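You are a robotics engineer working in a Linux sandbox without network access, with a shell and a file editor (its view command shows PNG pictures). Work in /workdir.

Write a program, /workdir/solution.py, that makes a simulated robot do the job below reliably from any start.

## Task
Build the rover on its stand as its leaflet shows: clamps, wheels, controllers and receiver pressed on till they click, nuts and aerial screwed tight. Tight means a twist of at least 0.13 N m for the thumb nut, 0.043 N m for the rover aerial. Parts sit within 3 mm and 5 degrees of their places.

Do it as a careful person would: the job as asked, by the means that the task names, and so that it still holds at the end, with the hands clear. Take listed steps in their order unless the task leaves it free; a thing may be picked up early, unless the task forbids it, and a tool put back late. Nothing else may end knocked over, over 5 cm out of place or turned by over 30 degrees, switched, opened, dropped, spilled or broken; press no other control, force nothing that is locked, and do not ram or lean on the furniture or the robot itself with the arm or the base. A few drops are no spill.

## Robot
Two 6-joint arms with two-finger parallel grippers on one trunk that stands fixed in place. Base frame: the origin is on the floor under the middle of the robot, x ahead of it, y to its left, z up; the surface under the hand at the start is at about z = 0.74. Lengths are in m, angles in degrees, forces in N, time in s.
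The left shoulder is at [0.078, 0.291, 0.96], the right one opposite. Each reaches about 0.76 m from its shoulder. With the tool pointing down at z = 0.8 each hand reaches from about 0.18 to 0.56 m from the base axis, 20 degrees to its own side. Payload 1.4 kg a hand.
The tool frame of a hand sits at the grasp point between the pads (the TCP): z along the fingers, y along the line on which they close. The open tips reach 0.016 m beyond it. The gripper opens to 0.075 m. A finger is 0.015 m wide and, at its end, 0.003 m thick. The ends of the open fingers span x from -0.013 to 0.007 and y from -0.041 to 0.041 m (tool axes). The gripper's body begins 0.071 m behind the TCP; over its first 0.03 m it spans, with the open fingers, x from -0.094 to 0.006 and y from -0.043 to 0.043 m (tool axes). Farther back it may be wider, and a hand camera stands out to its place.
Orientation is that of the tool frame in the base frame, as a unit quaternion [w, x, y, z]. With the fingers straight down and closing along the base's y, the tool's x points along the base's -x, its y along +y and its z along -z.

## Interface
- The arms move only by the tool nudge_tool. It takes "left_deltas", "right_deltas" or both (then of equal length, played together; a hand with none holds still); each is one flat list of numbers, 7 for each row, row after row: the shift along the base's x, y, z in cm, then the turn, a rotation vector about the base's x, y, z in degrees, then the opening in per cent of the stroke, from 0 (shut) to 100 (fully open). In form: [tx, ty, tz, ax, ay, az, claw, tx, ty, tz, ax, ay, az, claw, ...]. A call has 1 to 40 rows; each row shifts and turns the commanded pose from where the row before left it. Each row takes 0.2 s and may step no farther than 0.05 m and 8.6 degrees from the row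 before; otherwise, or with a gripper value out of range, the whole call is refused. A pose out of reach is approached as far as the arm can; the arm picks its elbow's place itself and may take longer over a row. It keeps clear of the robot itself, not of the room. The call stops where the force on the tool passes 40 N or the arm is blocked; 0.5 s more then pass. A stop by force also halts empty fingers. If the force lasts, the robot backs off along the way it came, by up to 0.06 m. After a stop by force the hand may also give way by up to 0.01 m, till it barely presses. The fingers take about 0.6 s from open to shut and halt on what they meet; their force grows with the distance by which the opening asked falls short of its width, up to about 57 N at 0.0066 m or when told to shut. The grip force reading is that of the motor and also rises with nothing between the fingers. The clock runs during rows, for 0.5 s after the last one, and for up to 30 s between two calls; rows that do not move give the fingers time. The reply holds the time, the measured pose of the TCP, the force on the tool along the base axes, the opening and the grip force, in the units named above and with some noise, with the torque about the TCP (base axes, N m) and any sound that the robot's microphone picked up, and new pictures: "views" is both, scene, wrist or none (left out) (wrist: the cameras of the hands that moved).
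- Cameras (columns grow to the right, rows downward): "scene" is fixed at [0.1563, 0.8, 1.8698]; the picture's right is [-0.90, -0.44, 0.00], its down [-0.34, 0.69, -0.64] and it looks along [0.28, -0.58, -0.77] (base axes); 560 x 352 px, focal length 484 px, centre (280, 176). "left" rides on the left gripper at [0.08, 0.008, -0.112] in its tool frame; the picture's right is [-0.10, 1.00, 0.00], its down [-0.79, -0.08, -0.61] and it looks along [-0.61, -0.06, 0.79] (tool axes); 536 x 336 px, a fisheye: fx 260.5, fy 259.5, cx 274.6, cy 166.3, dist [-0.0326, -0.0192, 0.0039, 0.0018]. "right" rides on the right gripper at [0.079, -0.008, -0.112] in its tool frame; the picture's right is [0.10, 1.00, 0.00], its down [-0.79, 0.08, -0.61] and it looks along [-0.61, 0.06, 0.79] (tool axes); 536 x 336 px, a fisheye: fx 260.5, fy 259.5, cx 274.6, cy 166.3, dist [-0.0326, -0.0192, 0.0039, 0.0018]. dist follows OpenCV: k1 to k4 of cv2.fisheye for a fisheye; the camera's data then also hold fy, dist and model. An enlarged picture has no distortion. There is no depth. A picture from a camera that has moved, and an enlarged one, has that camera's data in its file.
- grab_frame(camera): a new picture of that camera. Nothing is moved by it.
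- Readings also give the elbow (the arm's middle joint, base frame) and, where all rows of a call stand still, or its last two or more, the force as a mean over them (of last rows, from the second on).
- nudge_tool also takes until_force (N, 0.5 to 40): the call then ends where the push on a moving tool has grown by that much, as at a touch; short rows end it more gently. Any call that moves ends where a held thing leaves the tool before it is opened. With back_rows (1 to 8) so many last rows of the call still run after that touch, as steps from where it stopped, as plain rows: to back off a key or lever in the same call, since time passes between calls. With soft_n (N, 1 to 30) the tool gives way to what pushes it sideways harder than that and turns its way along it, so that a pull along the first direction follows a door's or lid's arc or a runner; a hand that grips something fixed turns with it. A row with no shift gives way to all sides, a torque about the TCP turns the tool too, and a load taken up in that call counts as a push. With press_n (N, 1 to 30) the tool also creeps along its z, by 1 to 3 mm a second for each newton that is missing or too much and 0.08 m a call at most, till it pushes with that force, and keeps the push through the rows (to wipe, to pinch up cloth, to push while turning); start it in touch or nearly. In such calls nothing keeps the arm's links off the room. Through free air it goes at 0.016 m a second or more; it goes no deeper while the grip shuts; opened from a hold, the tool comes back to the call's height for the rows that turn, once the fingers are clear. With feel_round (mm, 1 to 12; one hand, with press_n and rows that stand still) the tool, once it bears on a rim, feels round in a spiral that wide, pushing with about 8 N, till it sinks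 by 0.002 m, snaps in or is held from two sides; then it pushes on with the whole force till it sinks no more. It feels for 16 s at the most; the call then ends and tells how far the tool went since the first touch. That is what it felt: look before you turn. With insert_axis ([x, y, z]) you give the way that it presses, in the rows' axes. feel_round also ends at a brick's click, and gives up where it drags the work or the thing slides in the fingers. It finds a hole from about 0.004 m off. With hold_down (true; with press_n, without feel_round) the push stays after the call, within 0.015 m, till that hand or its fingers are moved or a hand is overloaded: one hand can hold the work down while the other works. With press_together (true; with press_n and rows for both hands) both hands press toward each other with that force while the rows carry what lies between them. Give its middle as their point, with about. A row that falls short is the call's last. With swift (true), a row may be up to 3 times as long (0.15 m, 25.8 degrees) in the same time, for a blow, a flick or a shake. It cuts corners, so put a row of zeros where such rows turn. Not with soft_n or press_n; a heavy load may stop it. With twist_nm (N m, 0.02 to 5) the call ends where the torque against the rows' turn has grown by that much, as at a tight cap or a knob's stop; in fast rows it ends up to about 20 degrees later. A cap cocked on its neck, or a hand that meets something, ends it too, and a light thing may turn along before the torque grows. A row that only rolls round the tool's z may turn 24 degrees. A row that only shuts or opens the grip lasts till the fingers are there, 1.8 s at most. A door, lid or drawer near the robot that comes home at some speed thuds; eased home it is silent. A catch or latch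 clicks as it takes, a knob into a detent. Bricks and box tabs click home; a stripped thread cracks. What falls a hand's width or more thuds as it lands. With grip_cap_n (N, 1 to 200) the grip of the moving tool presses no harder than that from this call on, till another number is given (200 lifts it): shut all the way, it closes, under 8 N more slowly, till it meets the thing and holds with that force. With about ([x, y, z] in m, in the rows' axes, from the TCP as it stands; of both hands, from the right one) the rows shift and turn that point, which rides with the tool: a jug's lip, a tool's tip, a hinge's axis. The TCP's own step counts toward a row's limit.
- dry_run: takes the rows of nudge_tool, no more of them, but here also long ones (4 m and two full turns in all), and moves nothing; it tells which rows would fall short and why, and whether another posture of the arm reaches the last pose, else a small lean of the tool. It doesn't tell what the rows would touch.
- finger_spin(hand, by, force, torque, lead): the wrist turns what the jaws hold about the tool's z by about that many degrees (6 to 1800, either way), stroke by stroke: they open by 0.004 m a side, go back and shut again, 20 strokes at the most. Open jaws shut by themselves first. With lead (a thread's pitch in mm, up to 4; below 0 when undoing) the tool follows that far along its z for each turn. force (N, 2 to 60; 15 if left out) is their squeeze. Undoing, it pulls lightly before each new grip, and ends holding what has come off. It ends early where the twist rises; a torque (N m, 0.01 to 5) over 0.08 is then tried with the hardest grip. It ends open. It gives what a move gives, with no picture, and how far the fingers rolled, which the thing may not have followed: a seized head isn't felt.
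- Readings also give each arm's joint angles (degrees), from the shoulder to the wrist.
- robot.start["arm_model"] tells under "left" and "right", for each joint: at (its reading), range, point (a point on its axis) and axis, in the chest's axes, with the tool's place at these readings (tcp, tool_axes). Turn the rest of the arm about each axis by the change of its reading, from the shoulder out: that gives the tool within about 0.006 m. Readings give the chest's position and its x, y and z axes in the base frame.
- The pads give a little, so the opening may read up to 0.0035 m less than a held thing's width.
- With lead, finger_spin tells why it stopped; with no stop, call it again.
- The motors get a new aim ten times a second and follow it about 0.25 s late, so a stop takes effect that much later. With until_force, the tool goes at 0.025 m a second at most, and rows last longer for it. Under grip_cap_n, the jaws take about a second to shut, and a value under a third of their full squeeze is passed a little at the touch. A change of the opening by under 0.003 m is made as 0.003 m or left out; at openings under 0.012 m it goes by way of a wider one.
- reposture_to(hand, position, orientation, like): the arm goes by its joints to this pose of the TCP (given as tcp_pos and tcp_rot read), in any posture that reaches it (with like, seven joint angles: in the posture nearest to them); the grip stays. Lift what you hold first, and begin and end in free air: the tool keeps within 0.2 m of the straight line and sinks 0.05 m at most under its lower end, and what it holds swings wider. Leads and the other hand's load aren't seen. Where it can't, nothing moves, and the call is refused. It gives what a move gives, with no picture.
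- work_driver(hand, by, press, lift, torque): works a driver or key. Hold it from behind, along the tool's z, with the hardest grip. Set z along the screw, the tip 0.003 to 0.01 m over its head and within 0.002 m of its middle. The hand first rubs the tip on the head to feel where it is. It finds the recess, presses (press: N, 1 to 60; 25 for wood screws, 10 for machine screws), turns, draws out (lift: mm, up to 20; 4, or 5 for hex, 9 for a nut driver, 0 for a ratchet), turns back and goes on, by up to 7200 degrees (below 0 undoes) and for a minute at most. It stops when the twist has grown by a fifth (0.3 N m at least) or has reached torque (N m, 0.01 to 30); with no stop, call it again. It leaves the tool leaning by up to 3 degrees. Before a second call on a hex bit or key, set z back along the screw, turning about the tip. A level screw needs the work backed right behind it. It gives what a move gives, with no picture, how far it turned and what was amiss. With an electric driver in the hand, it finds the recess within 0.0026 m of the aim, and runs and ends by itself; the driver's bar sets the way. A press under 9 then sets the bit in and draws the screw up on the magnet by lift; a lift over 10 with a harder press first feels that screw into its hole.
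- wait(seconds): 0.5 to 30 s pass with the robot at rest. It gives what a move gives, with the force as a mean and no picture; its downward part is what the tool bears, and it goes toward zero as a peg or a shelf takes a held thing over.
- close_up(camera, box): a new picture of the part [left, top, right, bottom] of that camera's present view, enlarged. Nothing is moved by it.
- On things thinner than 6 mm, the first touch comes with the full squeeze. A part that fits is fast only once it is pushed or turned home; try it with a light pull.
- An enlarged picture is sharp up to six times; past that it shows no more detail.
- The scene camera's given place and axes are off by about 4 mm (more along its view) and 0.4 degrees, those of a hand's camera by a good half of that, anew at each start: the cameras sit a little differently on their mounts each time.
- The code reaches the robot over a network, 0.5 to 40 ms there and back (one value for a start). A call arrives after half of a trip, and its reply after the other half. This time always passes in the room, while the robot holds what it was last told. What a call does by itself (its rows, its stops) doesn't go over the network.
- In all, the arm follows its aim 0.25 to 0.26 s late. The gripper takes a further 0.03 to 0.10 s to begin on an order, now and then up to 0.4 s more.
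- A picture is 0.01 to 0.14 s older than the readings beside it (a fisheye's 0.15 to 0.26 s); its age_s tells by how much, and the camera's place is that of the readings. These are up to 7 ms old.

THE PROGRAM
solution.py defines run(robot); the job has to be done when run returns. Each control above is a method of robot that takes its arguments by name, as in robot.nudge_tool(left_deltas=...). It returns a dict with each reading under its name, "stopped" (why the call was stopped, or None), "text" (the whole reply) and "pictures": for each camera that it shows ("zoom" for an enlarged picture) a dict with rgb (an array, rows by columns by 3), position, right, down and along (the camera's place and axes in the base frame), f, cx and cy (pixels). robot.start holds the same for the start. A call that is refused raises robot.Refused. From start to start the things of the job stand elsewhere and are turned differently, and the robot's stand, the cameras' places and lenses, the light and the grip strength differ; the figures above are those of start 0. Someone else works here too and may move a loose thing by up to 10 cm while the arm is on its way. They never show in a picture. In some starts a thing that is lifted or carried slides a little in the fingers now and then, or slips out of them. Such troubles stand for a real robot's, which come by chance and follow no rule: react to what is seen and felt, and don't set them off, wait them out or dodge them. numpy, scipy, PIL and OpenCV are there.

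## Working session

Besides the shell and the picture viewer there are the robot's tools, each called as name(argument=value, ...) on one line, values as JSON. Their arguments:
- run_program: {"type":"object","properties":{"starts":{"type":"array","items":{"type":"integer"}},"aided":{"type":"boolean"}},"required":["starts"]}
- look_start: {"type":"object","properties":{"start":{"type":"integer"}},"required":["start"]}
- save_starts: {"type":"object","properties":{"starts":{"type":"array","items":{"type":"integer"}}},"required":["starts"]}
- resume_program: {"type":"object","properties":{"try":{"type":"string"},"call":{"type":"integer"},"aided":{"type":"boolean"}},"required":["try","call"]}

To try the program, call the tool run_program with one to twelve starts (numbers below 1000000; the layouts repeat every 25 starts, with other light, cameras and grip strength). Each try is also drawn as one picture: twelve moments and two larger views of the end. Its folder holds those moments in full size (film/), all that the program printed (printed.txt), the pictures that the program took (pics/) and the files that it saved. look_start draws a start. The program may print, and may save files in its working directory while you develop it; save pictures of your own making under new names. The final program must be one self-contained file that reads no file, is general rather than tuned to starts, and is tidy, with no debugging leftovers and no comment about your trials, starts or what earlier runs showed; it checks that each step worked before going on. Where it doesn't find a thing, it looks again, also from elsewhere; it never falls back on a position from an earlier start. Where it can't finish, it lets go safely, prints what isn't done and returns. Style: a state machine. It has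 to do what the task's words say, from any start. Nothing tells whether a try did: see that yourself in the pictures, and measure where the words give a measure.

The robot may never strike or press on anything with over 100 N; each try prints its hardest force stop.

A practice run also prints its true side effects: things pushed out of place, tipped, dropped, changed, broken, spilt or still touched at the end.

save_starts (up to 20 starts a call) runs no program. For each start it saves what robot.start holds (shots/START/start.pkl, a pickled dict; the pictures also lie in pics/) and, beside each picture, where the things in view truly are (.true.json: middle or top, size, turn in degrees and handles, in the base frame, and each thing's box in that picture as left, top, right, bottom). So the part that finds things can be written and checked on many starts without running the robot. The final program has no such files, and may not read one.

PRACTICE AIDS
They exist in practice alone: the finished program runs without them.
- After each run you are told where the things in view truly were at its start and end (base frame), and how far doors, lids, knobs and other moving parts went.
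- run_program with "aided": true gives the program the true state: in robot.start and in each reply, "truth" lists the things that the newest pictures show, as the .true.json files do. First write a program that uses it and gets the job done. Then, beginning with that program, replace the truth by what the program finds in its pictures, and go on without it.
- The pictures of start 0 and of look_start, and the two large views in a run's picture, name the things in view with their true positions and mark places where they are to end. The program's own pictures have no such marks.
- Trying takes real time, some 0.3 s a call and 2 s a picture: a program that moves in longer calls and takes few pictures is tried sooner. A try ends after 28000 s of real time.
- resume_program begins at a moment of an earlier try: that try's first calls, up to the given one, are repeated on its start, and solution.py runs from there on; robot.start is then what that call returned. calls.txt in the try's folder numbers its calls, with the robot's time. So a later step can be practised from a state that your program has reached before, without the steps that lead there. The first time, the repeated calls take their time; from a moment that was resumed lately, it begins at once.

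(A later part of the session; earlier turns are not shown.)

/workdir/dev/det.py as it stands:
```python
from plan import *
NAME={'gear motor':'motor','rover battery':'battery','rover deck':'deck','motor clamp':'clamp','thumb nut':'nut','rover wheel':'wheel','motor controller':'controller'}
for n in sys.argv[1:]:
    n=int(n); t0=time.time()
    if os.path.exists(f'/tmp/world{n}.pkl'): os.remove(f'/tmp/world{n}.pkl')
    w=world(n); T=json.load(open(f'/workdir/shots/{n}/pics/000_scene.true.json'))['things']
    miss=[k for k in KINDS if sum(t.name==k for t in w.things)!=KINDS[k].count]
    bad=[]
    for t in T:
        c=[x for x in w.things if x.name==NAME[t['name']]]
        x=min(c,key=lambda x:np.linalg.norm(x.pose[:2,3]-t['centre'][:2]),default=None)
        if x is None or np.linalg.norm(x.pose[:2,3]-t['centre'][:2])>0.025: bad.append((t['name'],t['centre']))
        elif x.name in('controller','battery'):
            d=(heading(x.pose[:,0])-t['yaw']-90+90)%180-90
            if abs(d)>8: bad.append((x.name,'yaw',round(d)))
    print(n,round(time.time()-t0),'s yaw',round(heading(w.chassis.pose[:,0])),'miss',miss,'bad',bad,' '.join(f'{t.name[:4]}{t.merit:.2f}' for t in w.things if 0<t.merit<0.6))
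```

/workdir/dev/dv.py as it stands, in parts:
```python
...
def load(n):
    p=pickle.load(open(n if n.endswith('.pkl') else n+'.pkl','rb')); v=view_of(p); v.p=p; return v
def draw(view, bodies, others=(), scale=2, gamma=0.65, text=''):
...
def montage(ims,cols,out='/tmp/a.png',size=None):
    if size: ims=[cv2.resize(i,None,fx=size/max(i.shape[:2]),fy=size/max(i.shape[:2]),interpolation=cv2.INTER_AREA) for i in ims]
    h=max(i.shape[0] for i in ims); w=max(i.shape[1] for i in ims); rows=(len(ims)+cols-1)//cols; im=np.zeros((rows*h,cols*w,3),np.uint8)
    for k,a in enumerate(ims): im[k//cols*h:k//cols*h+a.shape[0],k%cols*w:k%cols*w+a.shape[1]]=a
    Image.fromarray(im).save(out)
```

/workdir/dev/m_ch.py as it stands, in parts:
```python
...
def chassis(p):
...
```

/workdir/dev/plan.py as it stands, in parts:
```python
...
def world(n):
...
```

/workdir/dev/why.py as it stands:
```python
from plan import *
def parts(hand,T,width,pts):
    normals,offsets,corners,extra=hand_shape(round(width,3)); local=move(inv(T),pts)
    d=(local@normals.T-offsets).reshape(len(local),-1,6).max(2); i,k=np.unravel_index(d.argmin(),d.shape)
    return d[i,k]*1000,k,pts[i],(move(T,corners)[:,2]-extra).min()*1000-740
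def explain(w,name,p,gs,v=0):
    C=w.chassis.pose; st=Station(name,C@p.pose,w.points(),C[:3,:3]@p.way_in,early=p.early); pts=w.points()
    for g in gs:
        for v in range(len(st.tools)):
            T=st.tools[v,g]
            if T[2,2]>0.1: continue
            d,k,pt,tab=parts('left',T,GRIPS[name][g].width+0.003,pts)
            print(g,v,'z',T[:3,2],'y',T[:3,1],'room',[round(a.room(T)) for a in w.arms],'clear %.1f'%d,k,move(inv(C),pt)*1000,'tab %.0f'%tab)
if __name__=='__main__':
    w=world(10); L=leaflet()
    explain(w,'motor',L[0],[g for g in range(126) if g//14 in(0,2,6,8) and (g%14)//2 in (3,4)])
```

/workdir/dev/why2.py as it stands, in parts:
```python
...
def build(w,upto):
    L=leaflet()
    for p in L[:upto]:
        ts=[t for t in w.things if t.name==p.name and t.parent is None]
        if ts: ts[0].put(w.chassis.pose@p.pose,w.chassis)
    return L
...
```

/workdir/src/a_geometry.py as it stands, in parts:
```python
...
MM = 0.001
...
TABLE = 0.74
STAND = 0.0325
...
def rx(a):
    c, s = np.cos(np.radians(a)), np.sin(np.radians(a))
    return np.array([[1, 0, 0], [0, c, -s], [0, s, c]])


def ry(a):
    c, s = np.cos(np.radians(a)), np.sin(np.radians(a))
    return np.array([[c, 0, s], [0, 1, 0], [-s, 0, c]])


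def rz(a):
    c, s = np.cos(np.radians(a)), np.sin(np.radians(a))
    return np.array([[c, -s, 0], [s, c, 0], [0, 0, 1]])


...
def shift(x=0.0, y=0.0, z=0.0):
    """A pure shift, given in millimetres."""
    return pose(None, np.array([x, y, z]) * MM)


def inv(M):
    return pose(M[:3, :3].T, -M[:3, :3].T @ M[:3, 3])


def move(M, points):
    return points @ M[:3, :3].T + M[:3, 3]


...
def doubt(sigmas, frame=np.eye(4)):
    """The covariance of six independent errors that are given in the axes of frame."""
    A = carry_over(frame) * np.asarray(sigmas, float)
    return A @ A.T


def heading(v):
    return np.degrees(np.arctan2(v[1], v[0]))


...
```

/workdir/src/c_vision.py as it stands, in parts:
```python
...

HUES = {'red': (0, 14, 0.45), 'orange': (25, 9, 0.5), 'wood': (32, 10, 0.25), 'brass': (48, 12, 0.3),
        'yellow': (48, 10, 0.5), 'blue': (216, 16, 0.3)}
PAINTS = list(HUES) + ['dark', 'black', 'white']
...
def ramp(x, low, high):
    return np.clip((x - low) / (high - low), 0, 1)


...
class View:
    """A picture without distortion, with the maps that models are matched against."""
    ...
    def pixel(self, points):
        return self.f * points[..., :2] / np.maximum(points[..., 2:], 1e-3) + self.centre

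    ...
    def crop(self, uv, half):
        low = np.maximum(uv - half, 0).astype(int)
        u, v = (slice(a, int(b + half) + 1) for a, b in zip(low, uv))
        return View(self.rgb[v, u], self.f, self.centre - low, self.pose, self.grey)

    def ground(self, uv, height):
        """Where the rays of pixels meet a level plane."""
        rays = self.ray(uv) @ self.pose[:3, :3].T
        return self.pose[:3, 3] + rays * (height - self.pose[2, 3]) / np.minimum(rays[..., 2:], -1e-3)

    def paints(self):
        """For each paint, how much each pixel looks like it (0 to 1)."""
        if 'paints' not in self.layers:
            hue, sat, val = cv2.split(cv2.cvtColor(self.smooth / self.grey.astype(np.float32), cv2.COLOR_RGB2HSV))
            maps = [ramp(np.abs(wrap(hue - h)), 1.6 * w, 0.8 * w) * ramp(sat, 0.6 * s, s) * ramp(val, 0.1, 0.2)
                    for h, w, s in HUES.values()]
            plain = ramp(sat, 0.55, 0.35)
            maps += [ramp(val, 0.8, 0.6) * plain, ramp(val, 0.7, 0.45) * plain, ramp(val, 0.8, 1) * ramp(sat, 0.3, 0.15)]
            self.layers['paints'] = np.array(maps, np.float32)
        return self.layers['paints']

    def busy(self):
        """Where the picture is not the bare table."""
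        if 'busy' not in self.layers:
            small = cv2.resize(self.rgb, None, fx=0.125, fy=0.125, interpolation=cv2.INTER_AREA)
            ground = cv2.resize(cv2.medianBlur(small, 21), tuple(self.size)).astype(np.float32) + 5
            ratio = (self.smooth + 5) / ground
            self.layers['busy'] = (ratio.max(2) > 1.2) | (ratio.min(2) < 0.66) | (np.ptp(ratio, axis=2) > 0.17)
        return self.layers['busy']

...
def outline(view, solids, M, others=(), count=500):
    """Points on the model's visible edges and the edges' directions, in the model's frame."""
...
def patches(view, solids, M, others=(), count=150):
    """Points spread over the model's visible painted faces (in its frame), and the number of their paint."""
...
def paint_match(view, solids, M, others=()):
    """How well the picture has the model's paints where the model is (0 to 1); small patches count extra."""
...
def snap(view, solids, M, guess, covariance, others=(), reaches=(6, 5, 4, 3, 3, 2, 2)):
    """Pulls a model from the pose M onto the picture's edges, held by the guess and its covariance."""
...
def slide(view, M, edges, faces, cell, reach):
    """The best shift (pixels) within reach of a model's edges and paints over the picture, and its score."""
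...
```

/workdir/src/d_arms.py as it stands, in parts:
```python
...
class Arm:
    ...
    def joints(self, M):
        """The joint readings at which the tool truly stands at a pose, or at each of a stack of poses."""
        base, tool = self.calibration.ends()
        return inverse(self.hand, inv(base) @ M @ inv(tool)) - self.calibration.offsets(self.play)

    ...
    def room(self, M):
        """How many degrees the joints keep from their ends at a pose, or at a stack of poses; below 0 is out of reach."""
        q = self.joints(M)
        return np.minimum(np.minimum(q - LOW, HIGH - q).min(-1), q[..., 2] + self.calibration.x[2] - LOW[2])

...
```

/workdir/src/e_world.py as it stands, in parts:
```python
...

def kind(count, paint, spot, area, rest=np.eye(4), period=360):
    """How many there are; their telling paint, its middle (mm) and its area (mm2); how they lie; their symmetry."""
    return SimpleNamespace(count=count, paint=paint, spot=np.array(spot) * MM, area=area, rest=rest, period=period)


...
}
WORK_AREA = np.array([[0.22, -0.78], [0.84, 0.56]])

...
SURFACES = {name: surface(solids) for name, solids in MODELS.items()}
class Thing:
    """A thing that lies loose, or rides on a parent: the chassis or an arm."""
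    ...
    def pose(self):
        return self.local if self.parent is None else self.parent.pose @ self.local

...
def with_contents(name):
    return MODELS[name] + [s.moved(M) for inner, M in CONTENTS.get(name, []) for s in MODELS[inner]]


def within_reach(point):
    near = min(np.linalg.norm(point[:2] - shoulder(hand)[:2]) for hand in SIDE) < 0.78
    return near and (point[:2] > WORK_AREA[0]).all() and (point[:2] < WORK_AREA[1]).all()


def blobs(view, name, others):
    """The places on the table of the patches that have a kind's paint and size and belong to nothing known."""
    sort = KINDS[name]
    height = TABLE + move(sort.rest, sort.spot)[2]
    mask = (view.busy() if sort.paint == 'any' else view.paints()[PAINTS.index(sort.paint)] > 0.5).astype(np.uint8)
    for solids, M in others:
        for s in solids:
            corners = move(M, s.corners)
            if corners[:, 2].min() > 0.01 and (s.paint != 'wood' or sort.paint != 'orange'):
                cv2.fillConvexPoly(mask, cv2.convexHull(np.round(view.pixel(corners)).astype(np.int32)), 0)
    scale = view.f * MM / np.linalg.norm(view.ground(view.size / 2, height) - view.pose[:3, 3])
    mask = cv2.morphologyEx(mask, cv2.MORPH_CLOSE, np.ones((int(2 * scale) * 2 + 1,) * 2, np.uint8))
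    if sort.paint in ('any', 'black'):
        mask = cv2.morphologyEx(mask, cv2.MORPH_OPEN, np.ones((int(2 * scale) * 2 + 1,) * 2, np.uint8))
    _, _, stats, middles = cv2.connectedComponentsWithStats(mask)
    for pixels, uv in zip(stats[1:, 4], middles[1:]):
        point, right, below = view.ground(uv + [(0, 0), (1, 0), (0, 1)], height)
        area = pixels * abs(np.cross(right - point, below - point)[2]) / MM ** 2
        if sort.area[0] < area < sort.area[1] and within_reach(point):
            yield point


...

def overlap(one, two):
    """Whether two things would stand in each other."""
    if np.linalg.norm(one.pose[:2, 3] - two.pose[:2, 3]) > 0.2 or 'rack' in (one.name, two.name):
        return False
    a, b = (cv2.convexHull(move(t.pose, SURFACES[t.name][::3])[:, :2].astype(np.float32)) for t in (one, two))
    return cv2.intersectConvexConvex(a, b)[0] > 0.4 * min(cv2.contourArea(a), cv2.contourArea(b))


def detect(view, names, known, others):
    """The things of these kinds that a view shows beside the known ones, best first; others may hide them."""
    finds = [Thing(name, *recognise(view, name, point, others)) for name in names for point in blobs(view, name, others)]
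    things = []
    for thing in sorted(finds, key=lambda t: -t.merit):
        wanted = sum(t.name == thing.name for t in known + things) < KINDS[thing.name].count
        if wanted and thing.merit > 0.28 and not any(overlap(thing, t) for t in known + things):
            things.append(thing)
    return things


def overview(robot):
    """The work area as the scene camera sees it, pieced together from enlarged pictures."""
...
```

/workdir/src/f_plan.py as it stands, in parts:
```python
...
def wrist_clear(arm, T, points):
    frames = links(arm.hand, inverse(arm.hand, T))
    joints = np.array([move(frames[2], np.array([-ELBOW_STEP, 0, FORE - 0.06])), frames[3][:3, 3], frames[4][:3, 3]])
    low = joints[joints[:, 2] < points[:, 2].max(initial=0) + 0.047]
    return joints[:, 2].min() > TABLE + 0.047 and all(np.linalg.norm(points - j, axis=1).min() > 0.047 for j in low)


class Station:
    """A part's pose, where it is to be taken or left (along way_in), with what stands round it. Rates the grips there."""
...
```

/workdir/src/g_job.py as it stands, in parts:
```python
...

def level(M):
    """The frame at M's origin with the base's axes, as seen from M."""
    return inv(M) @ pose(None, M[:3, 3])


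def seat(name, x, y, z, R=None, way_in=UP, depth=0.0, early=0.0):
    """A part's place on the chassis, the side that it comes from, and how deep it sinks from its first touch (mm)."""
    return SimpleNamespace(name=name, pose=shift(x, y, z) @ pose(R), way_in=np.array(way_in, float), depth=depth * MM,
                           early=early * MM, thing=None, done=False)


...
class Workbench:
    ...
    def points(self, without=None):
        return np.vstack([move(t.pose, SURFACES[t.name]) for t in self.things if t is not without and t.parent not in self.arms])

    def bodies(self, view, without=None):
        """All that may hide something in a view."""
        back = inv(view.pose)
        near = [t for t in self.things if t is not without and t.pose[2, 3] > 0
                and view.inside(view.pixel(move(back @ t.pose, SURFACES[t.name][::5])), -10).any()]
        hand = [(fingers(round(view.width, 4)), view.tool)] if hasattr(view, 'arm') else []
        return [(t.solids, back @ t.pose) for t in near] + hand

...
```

View /workdir/start0/pics/000_scene.png

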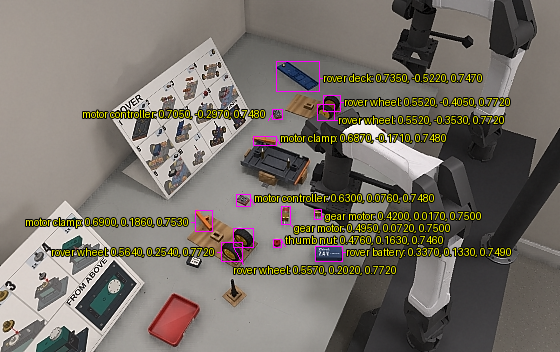

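```bash
cd /workdir && python - <<'E'
import re
p='src/c_vision.py'; s=open(p).read()
s=s.replace("""HUES = {'red': (0, 14, 0.45), 'orange': (25, 9, 0.5), 'wood': (32, 10, 0.25), 'brass': (48, 12, 0.3),
        'yellow': (48, 10, 0.5), 'blue': (216, 16, 0.3)}""","""HUES = {'red': (0, 14, 0.27, 0.45), 'orange': (23, 7, 0.48, 0.6), 'wood': (32, 10, 0.15, 0.25),
        'brass': (48, 12, 0.18, 0.3), 'yellow': (48, 10, 0.3, 0.5), 'blue': (216, 16, 0.18, 0.3)}""")
s=s.replace("""ramp(sat, 0.6 * s, s) * ramp(val, 0.1, 0.2)
                    for h, w, s in HUES.values()]""","""ramp(sat, pale, full) * ramp(val, 0.1, 0.2)
                    for h, w, pale, full in HUES.values()]""")
s=s.replace("cv2.medianBlur(small, 21)","cv2.medianBlur(small, 41)")
open(p,'w').write(s)
p='src/e_world.py'; s=open(p).read()
a=s.index("def kind("); b=s.index("WORK_AREA")
s=s[:a]+'''def kind(count, signs, rest=np.eye(4), period=360):
    """How many there are, how they lie, their symmetry, and their signs: a paint, its middle (mm) and area (mm2)."""
    return SimpleNamespace(count=count, signs=signs, rest=rest, period=period)


KINDS = {
    'chassis': kind(1, [('orange', (-90, 0, 4), 100, 1500), ('dark', (0, 0, 5), 9000, 40000)], shift(z=STAND / MM)),
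    'rack': kind(2, [('wood', (62, 0, 5), 5000, 26000)]),
    'holder': kind(1, [('wood', (0, 0, 5), 500, 3500)], period=90),
    'deck': kind(1, [('blue', (0, 0, 4), 3500, 16000)]),
    'battery': kind(1, [('blue', (0, 0, 12), 900, 5500)], period=180),
    'clamp': kind(2, [('orange', (0, 0, 3), 250, 2400)], pose(rx(90), (0, 0, 7.85 * MM))),
    'motor': kind(4, [('red', (0, 0, -14.6), 50, 600)], pose(ry(90), (0, 0, 9.9 * MM))),
    'nut': kind(2, [('red', (0, 0, 7), 120, 900)], period=10),
    'controller': kind(2, [('red', (0, 0, 5), 50, 1500), ('any', (0, 0, 8), 300, 2400)], period=180),
    'receiver': kind(1, [('dark', (0, 0, 7), 200, 2000), ('any', (0, 0, 7), 300, 2400)]),
    'wheel': kind(4, [('yellow', (0, 0, 0), 200, 2500)], pose(rx(-90), (0, 0, 27.3 * MM)), 180),
    'aerial': kind(1, [('black', (0, 0, 30), 300, 2500)], pose(ry(90), (0, 0, 6 * MM))),
}
'''+s[b:]
a=s.index("def blobs("); b=s.index("def overlap(")
s=s[:a]+'''def blobs(view, paint, height, areas, others):
    """The places on the table of the patches of a paint that have the right size and belong to nothing known."""
    mask = (view.busy() if paint == 'any' else view.paints()[PAINTS.index(paint)] > 0.5).astype(np.uint8)
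    for solids, M in others:
        for s in solids:
            corners = move(M, s.corners)
            if corners[:, 2].min() > 0.01 and s.paint != 'wood':
                cv2.fillConvexPoly(mask, cv2.convexHull(np.round(view.pixel(corners)).astype(np.int32)), 0)
    scale = view.f * MM / np.linalg.norm(view.ground(view.size / 2, height) - view.pose[:3, 3])
    brush = np.ones((int(2 * scale) * 2 + 1,) * 2, np.uint8)
    mask = cv2.morphologyEx(mask, cv2.MORPH_CLOSE, brush)
    if paint in ('any', 'black', 'dark'):
        mask = cv2.morphologyEx(mask, cv2.MORPH_OPEN, brush)
    _, _, stats, middles = cv2.connectedComponentsWithStats(mask)
    for pixels, uv in zip(stats[1:, 4], middles[1:]):
        point, right, below = view.ground(uv + [(0, 0), (1, 0), (0, 1)], height)
        area = pixels * abs(np.cross(right - point, below - point)[2]) / MM ** 2
        if areas[0] < area < areas[1] and within_reach(point):
            yield point


def recognise(view, name, spot, point, others):
    """The best pose of a kind of thing that lies with its spot at point, and the merit of the fit."""
    sort, solids, back = KINDS[name], with_contents(name), inv(view.pose)
    size = np.linalg.norm(SURFACES[name] - spot, axis=1).max()
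    scale = view.f / move(back, point)[2]
    reach = (0.009 + 0.2 * size) * scale
    view = view.crop(view.pixel(move(back, point)), reach + (size + 0.03) * scale)
    cell, finds = int(np.clip(round(size * scale / 20), 1, 4)), []
    for yaw in np.arange(0, sort.period, 10 if size > 0.05 else 15):
        M = pose(rz(yaw)) @ sort.rest
        M[:3, 3] = point - M[:3, :3] @ spot
        edges, faces = outline(view, solids, back @ M, others, 100), patches(view, solids, back @ M, others, 70)
        if len(edges[0]) >= 12:
            step, score = slide(view, back @ M, edges, faces, cell, reach)
            M[:3, 3] += view.ground(view.pixel(move(back, point)) + step, point[2]) - point
            finds.append((score, M))
    best = (np.eye(4), 0.0)
    for _, M in sorted(finds, key=lambda f: -f[0])[:3]:
        fit = snap(view, solids, back @ M, back @ M, doubt([0.5, 0.5, 8, 6, 6, 0.5], level(M)), others,
                   (3 * cell + 2, 2 * cell + 2, cell + 2, 3, 3, 2, 2))
        shown = len(patches(view, solids, fit.pose, others)[1]) / max(len(patches(view, solids, fit.pose)[1]), 1)
        merit = fit.found * paint_match(view, solids, fit.pose, others) * min(1.0, 0.4 + shown)
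        best = max(best, (view.pose @ fit.pose, merit), key=lambda b: b[1])
    return best


'''+s[b:]
s=s.replace("""    finds = [Thing(name, *recognise(view, name, point, others)) for name in names for point in blobs(view, name, others)]
    things = []
""","""    finds, things = [], []
    for name in names:
        for paint, spot, *areas in KINDS[name].signs:
            spot = np.array(spot) * MM
            finds += [Thing(name, *recognise(view, name, spot, point, others))
                      for point in blobs(view, paint, TABLE + move(KINDS[name].rest, spot)[2], areas, others)]
""")
open(p,'w').write(s)
p='src/g_job.py'; s=open(p).read()
a=s.index("def level("); b=s.index("def seat(")
lv=s[a:b]; s=s[:a]+s[b:]; open(p,'w').write(s)
p='src/a_geometry.py'; s=open(p).read()
s=s.replace("def heading(",lv+"def heading("); open(p,'w').write(s)
E
cd dev && (python det.py 3 4 5 & python det.py 8 9 10; wait)
```

```text
3 17 s yaw 0 miss [] bad [('controller', 'yaw', 89), ('controller', 'yaw', 88)] rack0.51 cont0.49
4 16 s yaw 0 miss [] bad [('controller', 'yaw', 89), ('motor controller', [0.659, -0.18, 0.748])] rack0.59 hold0.59 cont0.60 nut0.57 nut0.57 cont0.54
5 14 s yaw 0 miss [] bad [('controller', 'yaw', 89), ('motor controller', [0.589, -0.268, 0.748])] hold0.55 nut0.60 nut0.60
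8 19 s yaw 0 miss [] bad [('rover deck', [0.452, -0.57, 0.747]), ('controller', 'yaw', -88), ('controller', 'yaw', 89)] hold0.56 cont0.49 cont0.48
9 16 s yaw 0 miss [] bad [('controller', 'yaw', -89), ('controller', 'yaw', 86)] rack0.57 hold0.60 cont0.55 cont0.38
10 12 s yaw 1 miss ['controller'] bad [('motor controller', [0.387, -0.135, 0.748]), ('motor controller', [0.449, -0.176, 0.748])] hold0.55 moto0.55 nut0.51 clam0.42
```

```bash
cd /workdir/dev && sed -i "s/d=(heading(x.pose\[:,0\])-t\['yaw'\]-90+90)%180-90/d=(heading(x.pose[:,0])-t['yaw']+(0 if x.name=='battery' else 90))%180-90/" det.py && cat > showdet.py <<'E'
from plan import *
# showdet.py start x y ... : crops of the overview with all things drawn
ims=[]
for spec in sys.argv[1:]:
    n,x,y=spec.split(','); w=world(int(n))
    rgb,ff,c,P=pickle.load(open(sorted(glob.glob(f'/workdir/runs/*_start{n}/overview.pkl'))[-1],'rb')); v=View(rgb,ff,c,P)
    uv=v.pixel(move(inv(P),np.array([float(x),float(y),0.748]))); cv=v.crop(uv,80); 
    im=draw(cv,[b for b in w.bodies(cv)],scale=3,text=spec); ims.append(im[::-1,::-1] if im.shape[0]==im.shape[1] else im)
montage(ims,3,size=400)
E
python showdet.py 4,0.659,-0.18 5,0.589,-0.268 8,0.452,-0.57 10,0.387,-0.135 10,0.449,-0.176
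```

```text
(no output)
```

View /tmp/a.png

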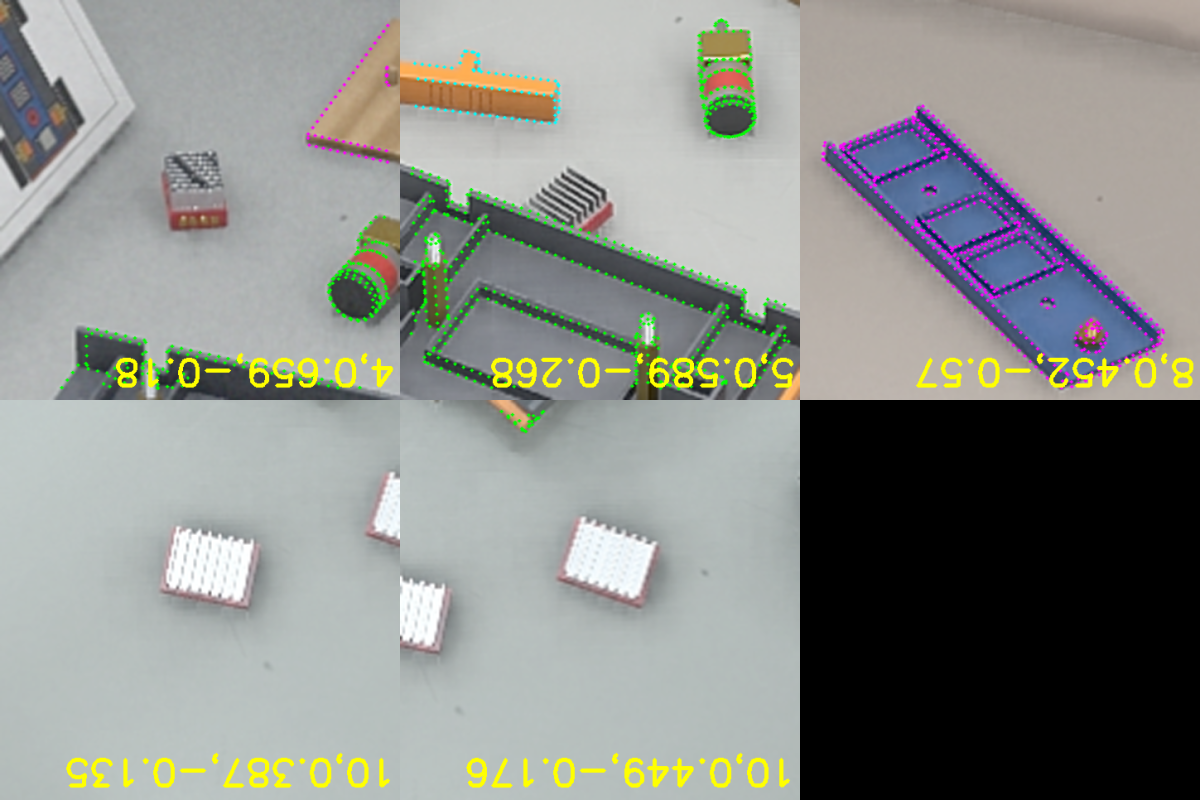

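```bash
cd /workdir && python - <<'E'
p='src/e_world.py'; s=open(p).read()
s=s.replace("""    'controller': kind(2, [('red', (0, 0, 5), 50, 1500), ('any', (0, 0, 8), 300, 2400)], period=180),""","""    'controller': kind(2, [('red', (0, 0, 5), 50, 1500), ('any', (0, 0, 8), 200, 2400)], period=180),""")
open(p,'w').write(s)
E
cd dev && cat > d3.py <<'E'
from plan import *
import e_world
for n in sys.argv[1:]:
    w=world(int(n)); rgb,ff,c,P=pickle.load(open(sorted(glob.glob(f'/workdir/runs/*_start{n}/overview.pkl'))[-1],'rb')); v=View(rgb,ff,c,P)
    print(n,[(t.pose[:2,3]*1000,round(t.merit,2)) for t in w.things if t.name=='controller'])
    w.things=[t for t in w.things if t.name in('chassis','rack','wheel','holder','aerial','deck','battery')]; others=w.bodies(v); name='controller'
    for paint,spot,*areas in KINDS[name].signs:
        spot=np.array(spot)*MM
        for p in blobs(v,paint,TABLE+spot[2],areas,others):
            M,m=recognise(v,name,spot,p,others); F=inv(v.pose)@M
            f=snap(v,MODELS[name],F,F,doubt([1]*6),others,(2,2,2))
            print('  ',paint,p[:2]*1000,round(m,2),'found',round(f.found,2),'paint',round(paint_match(v,MODELS[name],F,others),2))
E
python d3.py 4 10; cat > w3.py <<'E'
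from why2 import *
w=world(3); L=build(w,4); p=L[4]; C=w.chassis.pose; print(C[:3,3])
st=Station('clamp',C@p.pose,w.points(),UP,early=p.early); pts=w.chassis.pose
pts=np.vstack([move(t.pose,SURFACES[t.name]) for t in w.things if t is w.chassis or t.parent is w.chassis])
for g,grip in enumerate(GRIPS['clamp']):
  for v in range(2):
    T=st.tools[v,g]; room=[round(a.room(T)) for a in w.arms]
    if max(room)>0:
        d,k,pt,tab=parts('left',T,grip.width+0.003,pts)
        if d>-2.5: print(g,v,'at',move(inv(C),T[:3,3]+.011*T[:3,2])*1000,'az',round(heading(T[:,2])),'cam',round(heading(T[:,0])),room,'clear %.1f'%d,k,move(inv(C),pt)*1000,'tab %.0f'%tab,[wrist_clear(a,T,pts) for a in w.arms])
E
python w3.py
```

```text
4 [(array([ 375.87, -362.33]), 0.6), (array([ 376.28, -362.25]), 0.54)]
   red [ 568.02 -519.14] 0.4 found 0.34 paint 0.79
   red [ 372.27 -346.75] 0.54 found 0.79 paint 0.69
   red [ 656.92 -171.93] 0.47 found 0.76 paint 0.64
   red [ 581.87 -166.29] 0.08 found 0.77 paint 0.16
   red [ 517.92 -179.  ] 0.07 found 0.41 paint 0.17
   red [745.74 -83.67] 0.06 found 0.42 paint 0.12
   red [428.96  81.68] 0.01 found 0.48 paint 0.01
   red [529.77 128.06] 0.2 found 0.39 paint 0.51
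   red [362.31 339.17] 0.12 found 0.18 paint 0.68
   any [ 566.43 -512.3 ] 0.37 found 0.32 paint 0.79
   any [ 379.61 -375.94] 0.46 found 0.74 paint 0.66
   any [ 371.46 -342.11] 0.6 found 0.81 paint 0.73
   any [ 655.3  -167.92] 0.47 found 0.77 paint 0.64
   any [ 327.58 -207.84] 0.03 found 0.42 paint 0.07
   any [665.2  -11.67] 0.0 found 0.0 paint 0.0
   any [426.98 106.11] 0.0 found 0.0 paint 0.0
   any [522.22 152.12] 0.0 found 0.68 paint 0.0
   any [378.51 166.62] 0.0 found 0.0 paint 0.0
   any [720.04 426.41] 0.0 found 0.26 paint 0.01
   any [360.83 343.39] 0.11 found 0.18 paint 0.67
   any [477.66 462.23] 0.0 found 0.0 paint 0.0
10 []
   red [464.05 341.6 ] 0.17 found 0.31 paint 0.46
   red [626.08 101.53] 0.02 found 0.61 paint 0.03
   red [ 617.73 -169.72] 0.07 found 0.34 paint 0.2
   red [354.01 -13.22] 0.24 found 0.41 paint 0.61
   red [ 534.17 -211.1 ] 0.09 found 0.39 paint 0.24
   red [ 597.05 -286.16] 0.12 found 0.21 paint 0.57
   any [470.22 530.53] 0.0 found 0.0 paint 0.0
   any [575.03 322.96] 0.0 found 0.0 paint 0.0
   any [463.39 339.35] 0.15 found 0.31 paint 0.45
   any [618.45 106.11] 0.09 found 0.62 paint 0.16
   any [667.2  -59.83] 0.0 found 0.0 paint 0.0
   any [490.24 106.63] 0.0 found 0.0 paint 0.0
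   any [ 687.74 -142.57] 0.04 found 0.42 paint 0.09
   any [558.09   1.81] 0.0 found 0.0 paint 0.0
   any [317.98 204.68] 0.03 found 0.45 paint 0.06
   any [ 563.56 -122.73] 0.0 found 0.0 paint 0.0
   any [ 615.58 -181.49] 0.08 found 0.35 paint 0.24
   any [467.63 -71.04] 0.0 found 0.0 paint 0.0
   any [356.89  -9.11] 0.25 found 0.41 paint 0.6
   any [ 528.14 -222.61] 0.09 found 0.38 paint 0.25
   any [ 595.82 -286.19] 0.13 found 0.27 paint 0.49
   any [ 460.63 -169.81] 0.02 found 0.65 paint 0.02
   any [ 397.6  -129.88] 0.0 found 0.66 paint 0.0
[0.54 0.04 0.77]
```

```bash
cd /workdir && python - <<'E'
p='src/e_world.py'; s=open(p).read()
a=s.index("def overlap("); b=s.index("def detect(")
s=s[:a]+'''def overlap(one, two):
    """Whether two things would stand in each other."""
    if 'rack' in (one.name, two.name):
        return False
    small, large = sorted((one, two), key=lambda t: np.ptp(SURFACES[t.name], axis=0).prod())
    points, shape = move(inv(large.pose) @ small.pose, SURFACES[small.name]), SURFACES[large.name]
    return np.mean(((points > shape.min(0) - MM) & (points < shape.max(0) + MM)).all(1)) > 0.3


'''+s[b:]
open(p,'w').write(s)
E
cd dev; cat > w3.py <<'E'
from why2 import *
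w=world(3); L=build(w,4); p=L[4]; C=w.chassis.pose; print(C[:3,3])
st=Station('clamp',C@p.pose,w.points(),UP,early=p.early); pts=w.chassis.pose
pts=np.vstack([move(t.pose,SURFACES[t.name]) for t in w.things if t is w.chassis or t.parent is w.chassis])
for g,grip in enumerate(GRIPS['clamp']):
  for v in range(1):
    T=st.tools[v,g]; room=[round(a.room(T)) for a in w.arms]
    if g<36 and g%4<2:
        d,k,pt,tab=parts('left',T,grip.width+0.003,pts)
        print(g,v,'at',move(inv(C),T[:3,3]+.011*T[:3,2])*1000,'az',round(heading(T[:,2])),'cam',round(heading(T[:,0])),[a.joints(T).round() for a in w.arms],'clear %.1f'%d,k)
E
python w3.py
```

```text
[0.54 0.04 0.77]
0 0 at [ 60.62 -33.    33.05] az -30 cam -120 [array([ 22.,  73.,  97., -80.,  82.,  90.]), array([ 46., 107.,  14., -31., 166., -90.])] clear -19.8 6
1 0 at [ 60.62 -33.    33.05] az 30 cam 120 [array([ 46., 107.,  14., -31., 165., -90.]), array([ 23.,  73.,  97., -80.,  83.,  90.])] clear -4.6 2
4 0 at [ 61.2  -33.    33.05] az -20 cam -110 [array([ 26.,  72.,  99., -82.,  96.,  90.]), array([ 46.,  92.,  46., -48., 156., -90.])] clear -20.8 7
5 0 at [ 61.2  -33.    33.05] az 20 cam 110 [array([ 45.,  91.,  50., -51., 155., -90.]), array([ 27.,  73.,  99., -81.,  97.,  90.])] clear -8.8 2
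8 0 at [ 61.98 -33.    33.05] az -10 cam -100 [array([ 30.,  72.,  99., -82., 110.,  90.]), array([ 45.,  85.,  64., -59., 145., -90.])] clear -21.0 7
9 0 at [ 61.98 -33.    33.05] az 10 cam 100 [array([ 44.,  84.,  66., -60., 144., -90.]), array([ 31.,  73.,  98., -81., 111.,  90.])] clear -14.2 6
12 0 at [ 62.95 -33.    33.05] az 0 cam -90 [array([ 34.,  73.,  97., -80., 124.,  90.]), array([ 43.,  80.,  76., -66., 133., -90.])] clear -21.3 7
13 0 at [ 62.95 -33.    33.05] az 0 cam 90 [array([ 43.,  79.,  78., -67., 132., -90.]), array([ 35.,  73.,  96., -79., 125.,  90.])] clear -19.0 6
16 0 at [ 61.98 -33.    33.05] az 10 cam -80 [array([ 38.,  74.,  93., -77., 138.,  90.]), array([ 41.,  77.,  86., -72., 121., -90.])] clear -19.8 6
17 0 at [ 61.98 -33.    33.05] az -10 cam 80 [array([ 40.,  76.,  87., -73., 120., -90.]), array([ 39.,  75.,  91., -76., 139.,  90.])] clear -20.8 7
20 0 at [ 61.2  -33.    33.05] az 20 cam -70 [array([ 41.,  77.,  86., -73., 151.,  90.]), array([ 38.,  74.,  93., -77., 108., -90.])] clear -20.8 7
21 0 at [ 61.2  -33.    33.05] az -20 cam 70 [array([ 37.,  74.,  94., -78., 107., -90.]), array([ 42.,  77.,  84., -71., 152.,  90.])] clear -19.9 6
24 0 at [ 60.62 -33.    33.05] az 30 cam -60 [array([ 43.,  80.,  77., -67., 163.,  90.]), array([ 34.,  73.,  97., -80.,  95., -90.])] clear -20.0 6
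25 0 at [ 60.62 -33.    33.05] az -30 cam 60 [array([ 34.,  73.,  98., -81.,  93., -90.]), array([ 44.,  81.,  75., -65., 164.,  90.])] clear -21.3 7
28 0 at [ 60.26 -33.    33.05] az 40 cam -50 [array([ 45.,  85.,  64., -59., 174.,  90.]), array([ 30.,  73.,  99., -82.,  81., -90.])] clear -19.9 6
29 0 at [ 60.26 -33.    33.05] az -40 cam 50 [array([ 30.,  72., 100., -82.,  79., -90.]), array([ 45.,  86.,  62., -57., 175.,  90.])] clear -21.0 7
32 0 at [ 60.14 -33.    33.05] az 50 cam -40 [array([ 46., 104.,  14., 152., 175., -90.]), array([ 26.,  73.,  99., -81.,  67., -90.])] clear -20.0 6
33 0 at [ 60.14 -33.    33.05] az -50 cam 40 [array([ 26.,  72.,  99., -82.,  65., -90.]), array([ 46., 104.,  14., 152., 174., -90.])] clear -20.8 7
```

```bash
cd /workdir && cat runs/012_start3/log.txt | head -50; cat runs/012_start3/calls.txt | tail -5; python - <<'E'
import pickle
s=pickle.load(open('/workdir/shots/3/start.pkl','rb')); print([k for k in s]); print(s['text'][:600])
E
```

```text
[45 89s] resumed /workdir/runs/011_start3/ck/0045_calibrated.pkl
[47 91s]   see chassis found 0.72 surprise 0.9 moved [ 0.05 -0.04 -0.11  0.17 -0.34  0.39]
[53 98s] [ 0.09 -0.33 -0.11  0.08  0.12  0.19]
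[53 98s] at [0.17 0.11 3.9 ] [ 0.02 -0.41  0.41 -0.31  0.15  0.04] [-0.05 -0.52 -0.81 -0.58  0.    0.05] [-2.2 -1.4 -0.2]
[54 99s] down [0.11 0.05 3.79] [ 0.03 -0.27  0.59 -0.62  0.16  0.05] [ 0.16 -0.33 -0.8  -0.65 -0.07  0.04] [-2.45 -1.94  0.29]
[55 100s] down [-0.8  -0.49  3.  ] [ 0.01 -0.18  0.58 -0.42  0.13  0.08] [-0.04  0.61  0.59  0.31 -0.    0.01] [1.02 0.73 0.79]
[56 102s] down [-0.24 -0.2   1.11] [-0.01  0.01  0.24 -0.28  0.12  0.06] [0.03 0.62 0.6  0.32 0.01 0.  ] [1.07 0.61 0.79]
[57 103s] down [-0.47 -0.3   1.01] [-0.03  0.2   0.27 -0.4   0.06  0.08] [ 0.08  0.1  -0.5  -0.57 -0.02  0.08] [-2.14 -1.67  1.1 ]
[58 104s] down [-1.12 -0.94  1.01] [ 0.01  0.33  0.42 -0.49  0.12  0.13] [ 0.13  0.51  0.01 -0.24 -0.05  0.08] [-0.88 -0.94  1.45]
[59 106s] down [-1.52 -1.37  1.01] [-0.    0.51  0.5  -0.6   0.13  0.02] [ 0.    1.57  1.46  0.75  0.02 -0.02] [2.4  1.54 2.08]
[60 107s] down [-1.38 -1.32  0.91] [ 0.04  0.73  0.51 -0.83  0.15  0.05] [ 0.04  1.2   0.57  0.04 -0.07  0.04] [-0.47 -0.43  2.4 ]
[61 109s] push5 [-1.29 -1.24  0.82] [-0.13  1.05  0.47  0.78 -0.37 -0.06] [ 0.11  1.21  0.62  0.07 -0.07  0.02] [-0.17 -0.33  2.38]
[62 110s] push10 [-1.17 -1.2  -0.08] [-0.04  2.01  0.94  1.64 -0.48  0.07] [-0.45  4.27  3.3   1.45  0.04 -0.12] [2.83 2.86 6.45]
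[63 112s] push20 [-0.41 -1.09 -1.58] [ 0.04  3.72  2.53  2.52 -0.67  0.07] [ 0.02  4.99  2.07 -0.04 -0.24  0.06] [-3.72 -2.55 10.17]
[64 113s] push30 [-0.51  0.39 -3.35] [-0.25  5.53  3.71  3.89 -1.59  0.15] [-0.45  8.18  4.17  0.73 -0.25  0.01] [-3.35 -1.33 15.41]
[65 115s] push10 [-1.73 -0.12 -0.25] [-0.16  1.74  1.46  1.17 -1.14  0.24] [-0.19  2.55  0.87 -0.2  -0.13  0.01] [-3.   -1.53  5.45]
[66 116s] push(0, 5, -20) [ 0.57 -3.22 -1.46] [ 0.42  3.56  2.08  1.83 -2.21  0.42] [ 0.49  5.03  2.32  0.18 -0.41  0.15] [-2.18 -2.56  9.92]
[67 118s] push(0, -5, -20) [-0.6  -0.28 -2.35] [-0.87  3.76  2.9   3.48 -0.36  0.03] [-1.17  5.86  2.97  0.51  0.02 -0.06] [-3.44  0.16 11.04]
[68 120s] push(5, 0, -20) [-0.81 -0.8  -1.56] [-0.8   3.33  2.33  1.11 -0.68  0.15] [-0.77  4.42  1.55 -0.31 -0.08  0.06] [-5.36 -2.01  9.4 ]
[69 121s] push(-5, 0, -20) [ 0.66 -2.15 -2.07] [ 0.07  4.02  2.7   4.05 -1.53  0.23] [ 0.15  5.54  2.87  0.54 -0.3   0.05] [-1.67 -1.45 10.37]
[71 124s] push(0, 8, -4) [  3.84 -16.13   1.98] [ 0.12 -0.02  1.81 -1.93 -0.96  0.02] [ 0.49 -0.27 -1.45 -1.34 -0.24  0.15] [-4.87 -4.47  1.49]
[72 126s] push(0, 16, -4) [  4.16 -17.99   1.78] [ 1.57 -0.23  0.95 -2.86 -2.46  0.75] [ 1.96  0.76  0.69  0.35 -0.55  0.13] [ 3.13 -1.84  1.03]
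[73 127s] push(0, 24, -4) [  4.69 -19.45   2.12] [ 2.68 -0.3  -0.1  -3.73 -4.5   1.28] [ 3.37 -0.13 -0.61 -0.56 -0.9   0.19] [ 1.32 -5.96  0.62]
[74 129s] push(0, 32, -4) [  5.41 -21.06   3.24] [ 3.69 -0.44 -0.81 -5.02 -6.82  1.67] [ 5.23 -1.21 -1.97 -1.4  -1.45  0.41] [  0.2  -10.74  -0.37]
[76 131s]   see chassis found 0.72 surprise 3.5 moved [ 0.09 -0.03 -0.07  0.14  0.66  0.86]
72 125.9 s nudge_tool
73 127.4 s nudge_tool
74 128.9 s nudge_tool
75 130.8 s nudge_tool
76 130.9 s close_up
['stopped', 'text', 't', 'left_tcp_pos', 'left_tcp_rot', 'left_wrist_force', 'left_torque', 'left_grip_width', 'left_finger_force', 'left_joint angles', 'left_elbow', 'right_tcp_pos', 'right_tcp_rot', 'right_wrist_force', 'right_torque', 'right_grip_width', 'right_finger_force', 'right_joint angles', 'right_elbow', 'chest position', 'chest axes', 'pictures', 'arm_model']
t: 0.0
left_tcp_pos: [0.2919, 0.1619, 0.9855]
left_tcp_rot: [0.001, 0.002, 1.0, 0.0]
left_wrist_force: [0.1, -0.6, 0.6]
left_torque: [-0.01, -0.01, 0.02]
left_grip_width: 0.075
left_finger_force: 0.1
left_joint angles: [26.6, 7.8, 0.0, 95.0, 77.2, 90.0, 26.5]
left_elbow: [0.1099, 0.2749, 1.222]
right_tcp_pos: [0.2806, -0.4344, 0.9824]
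right_tcp_rot: [0.001, 0.001, 1.0, -0.006]
right_wrist_force: [-0.7, 0.2, 0.3]
right_torque: [0.01, 0.0, 0.01]
right_grip_width: 0.075
right_finger_force: 0.1
right_joint angles: [-26.6, 5.0, 0.0, 98.9, 75.8, 90.6, -26.6]
right_elbow: [0.0982, -0.3189, 1.2229]
ch
```

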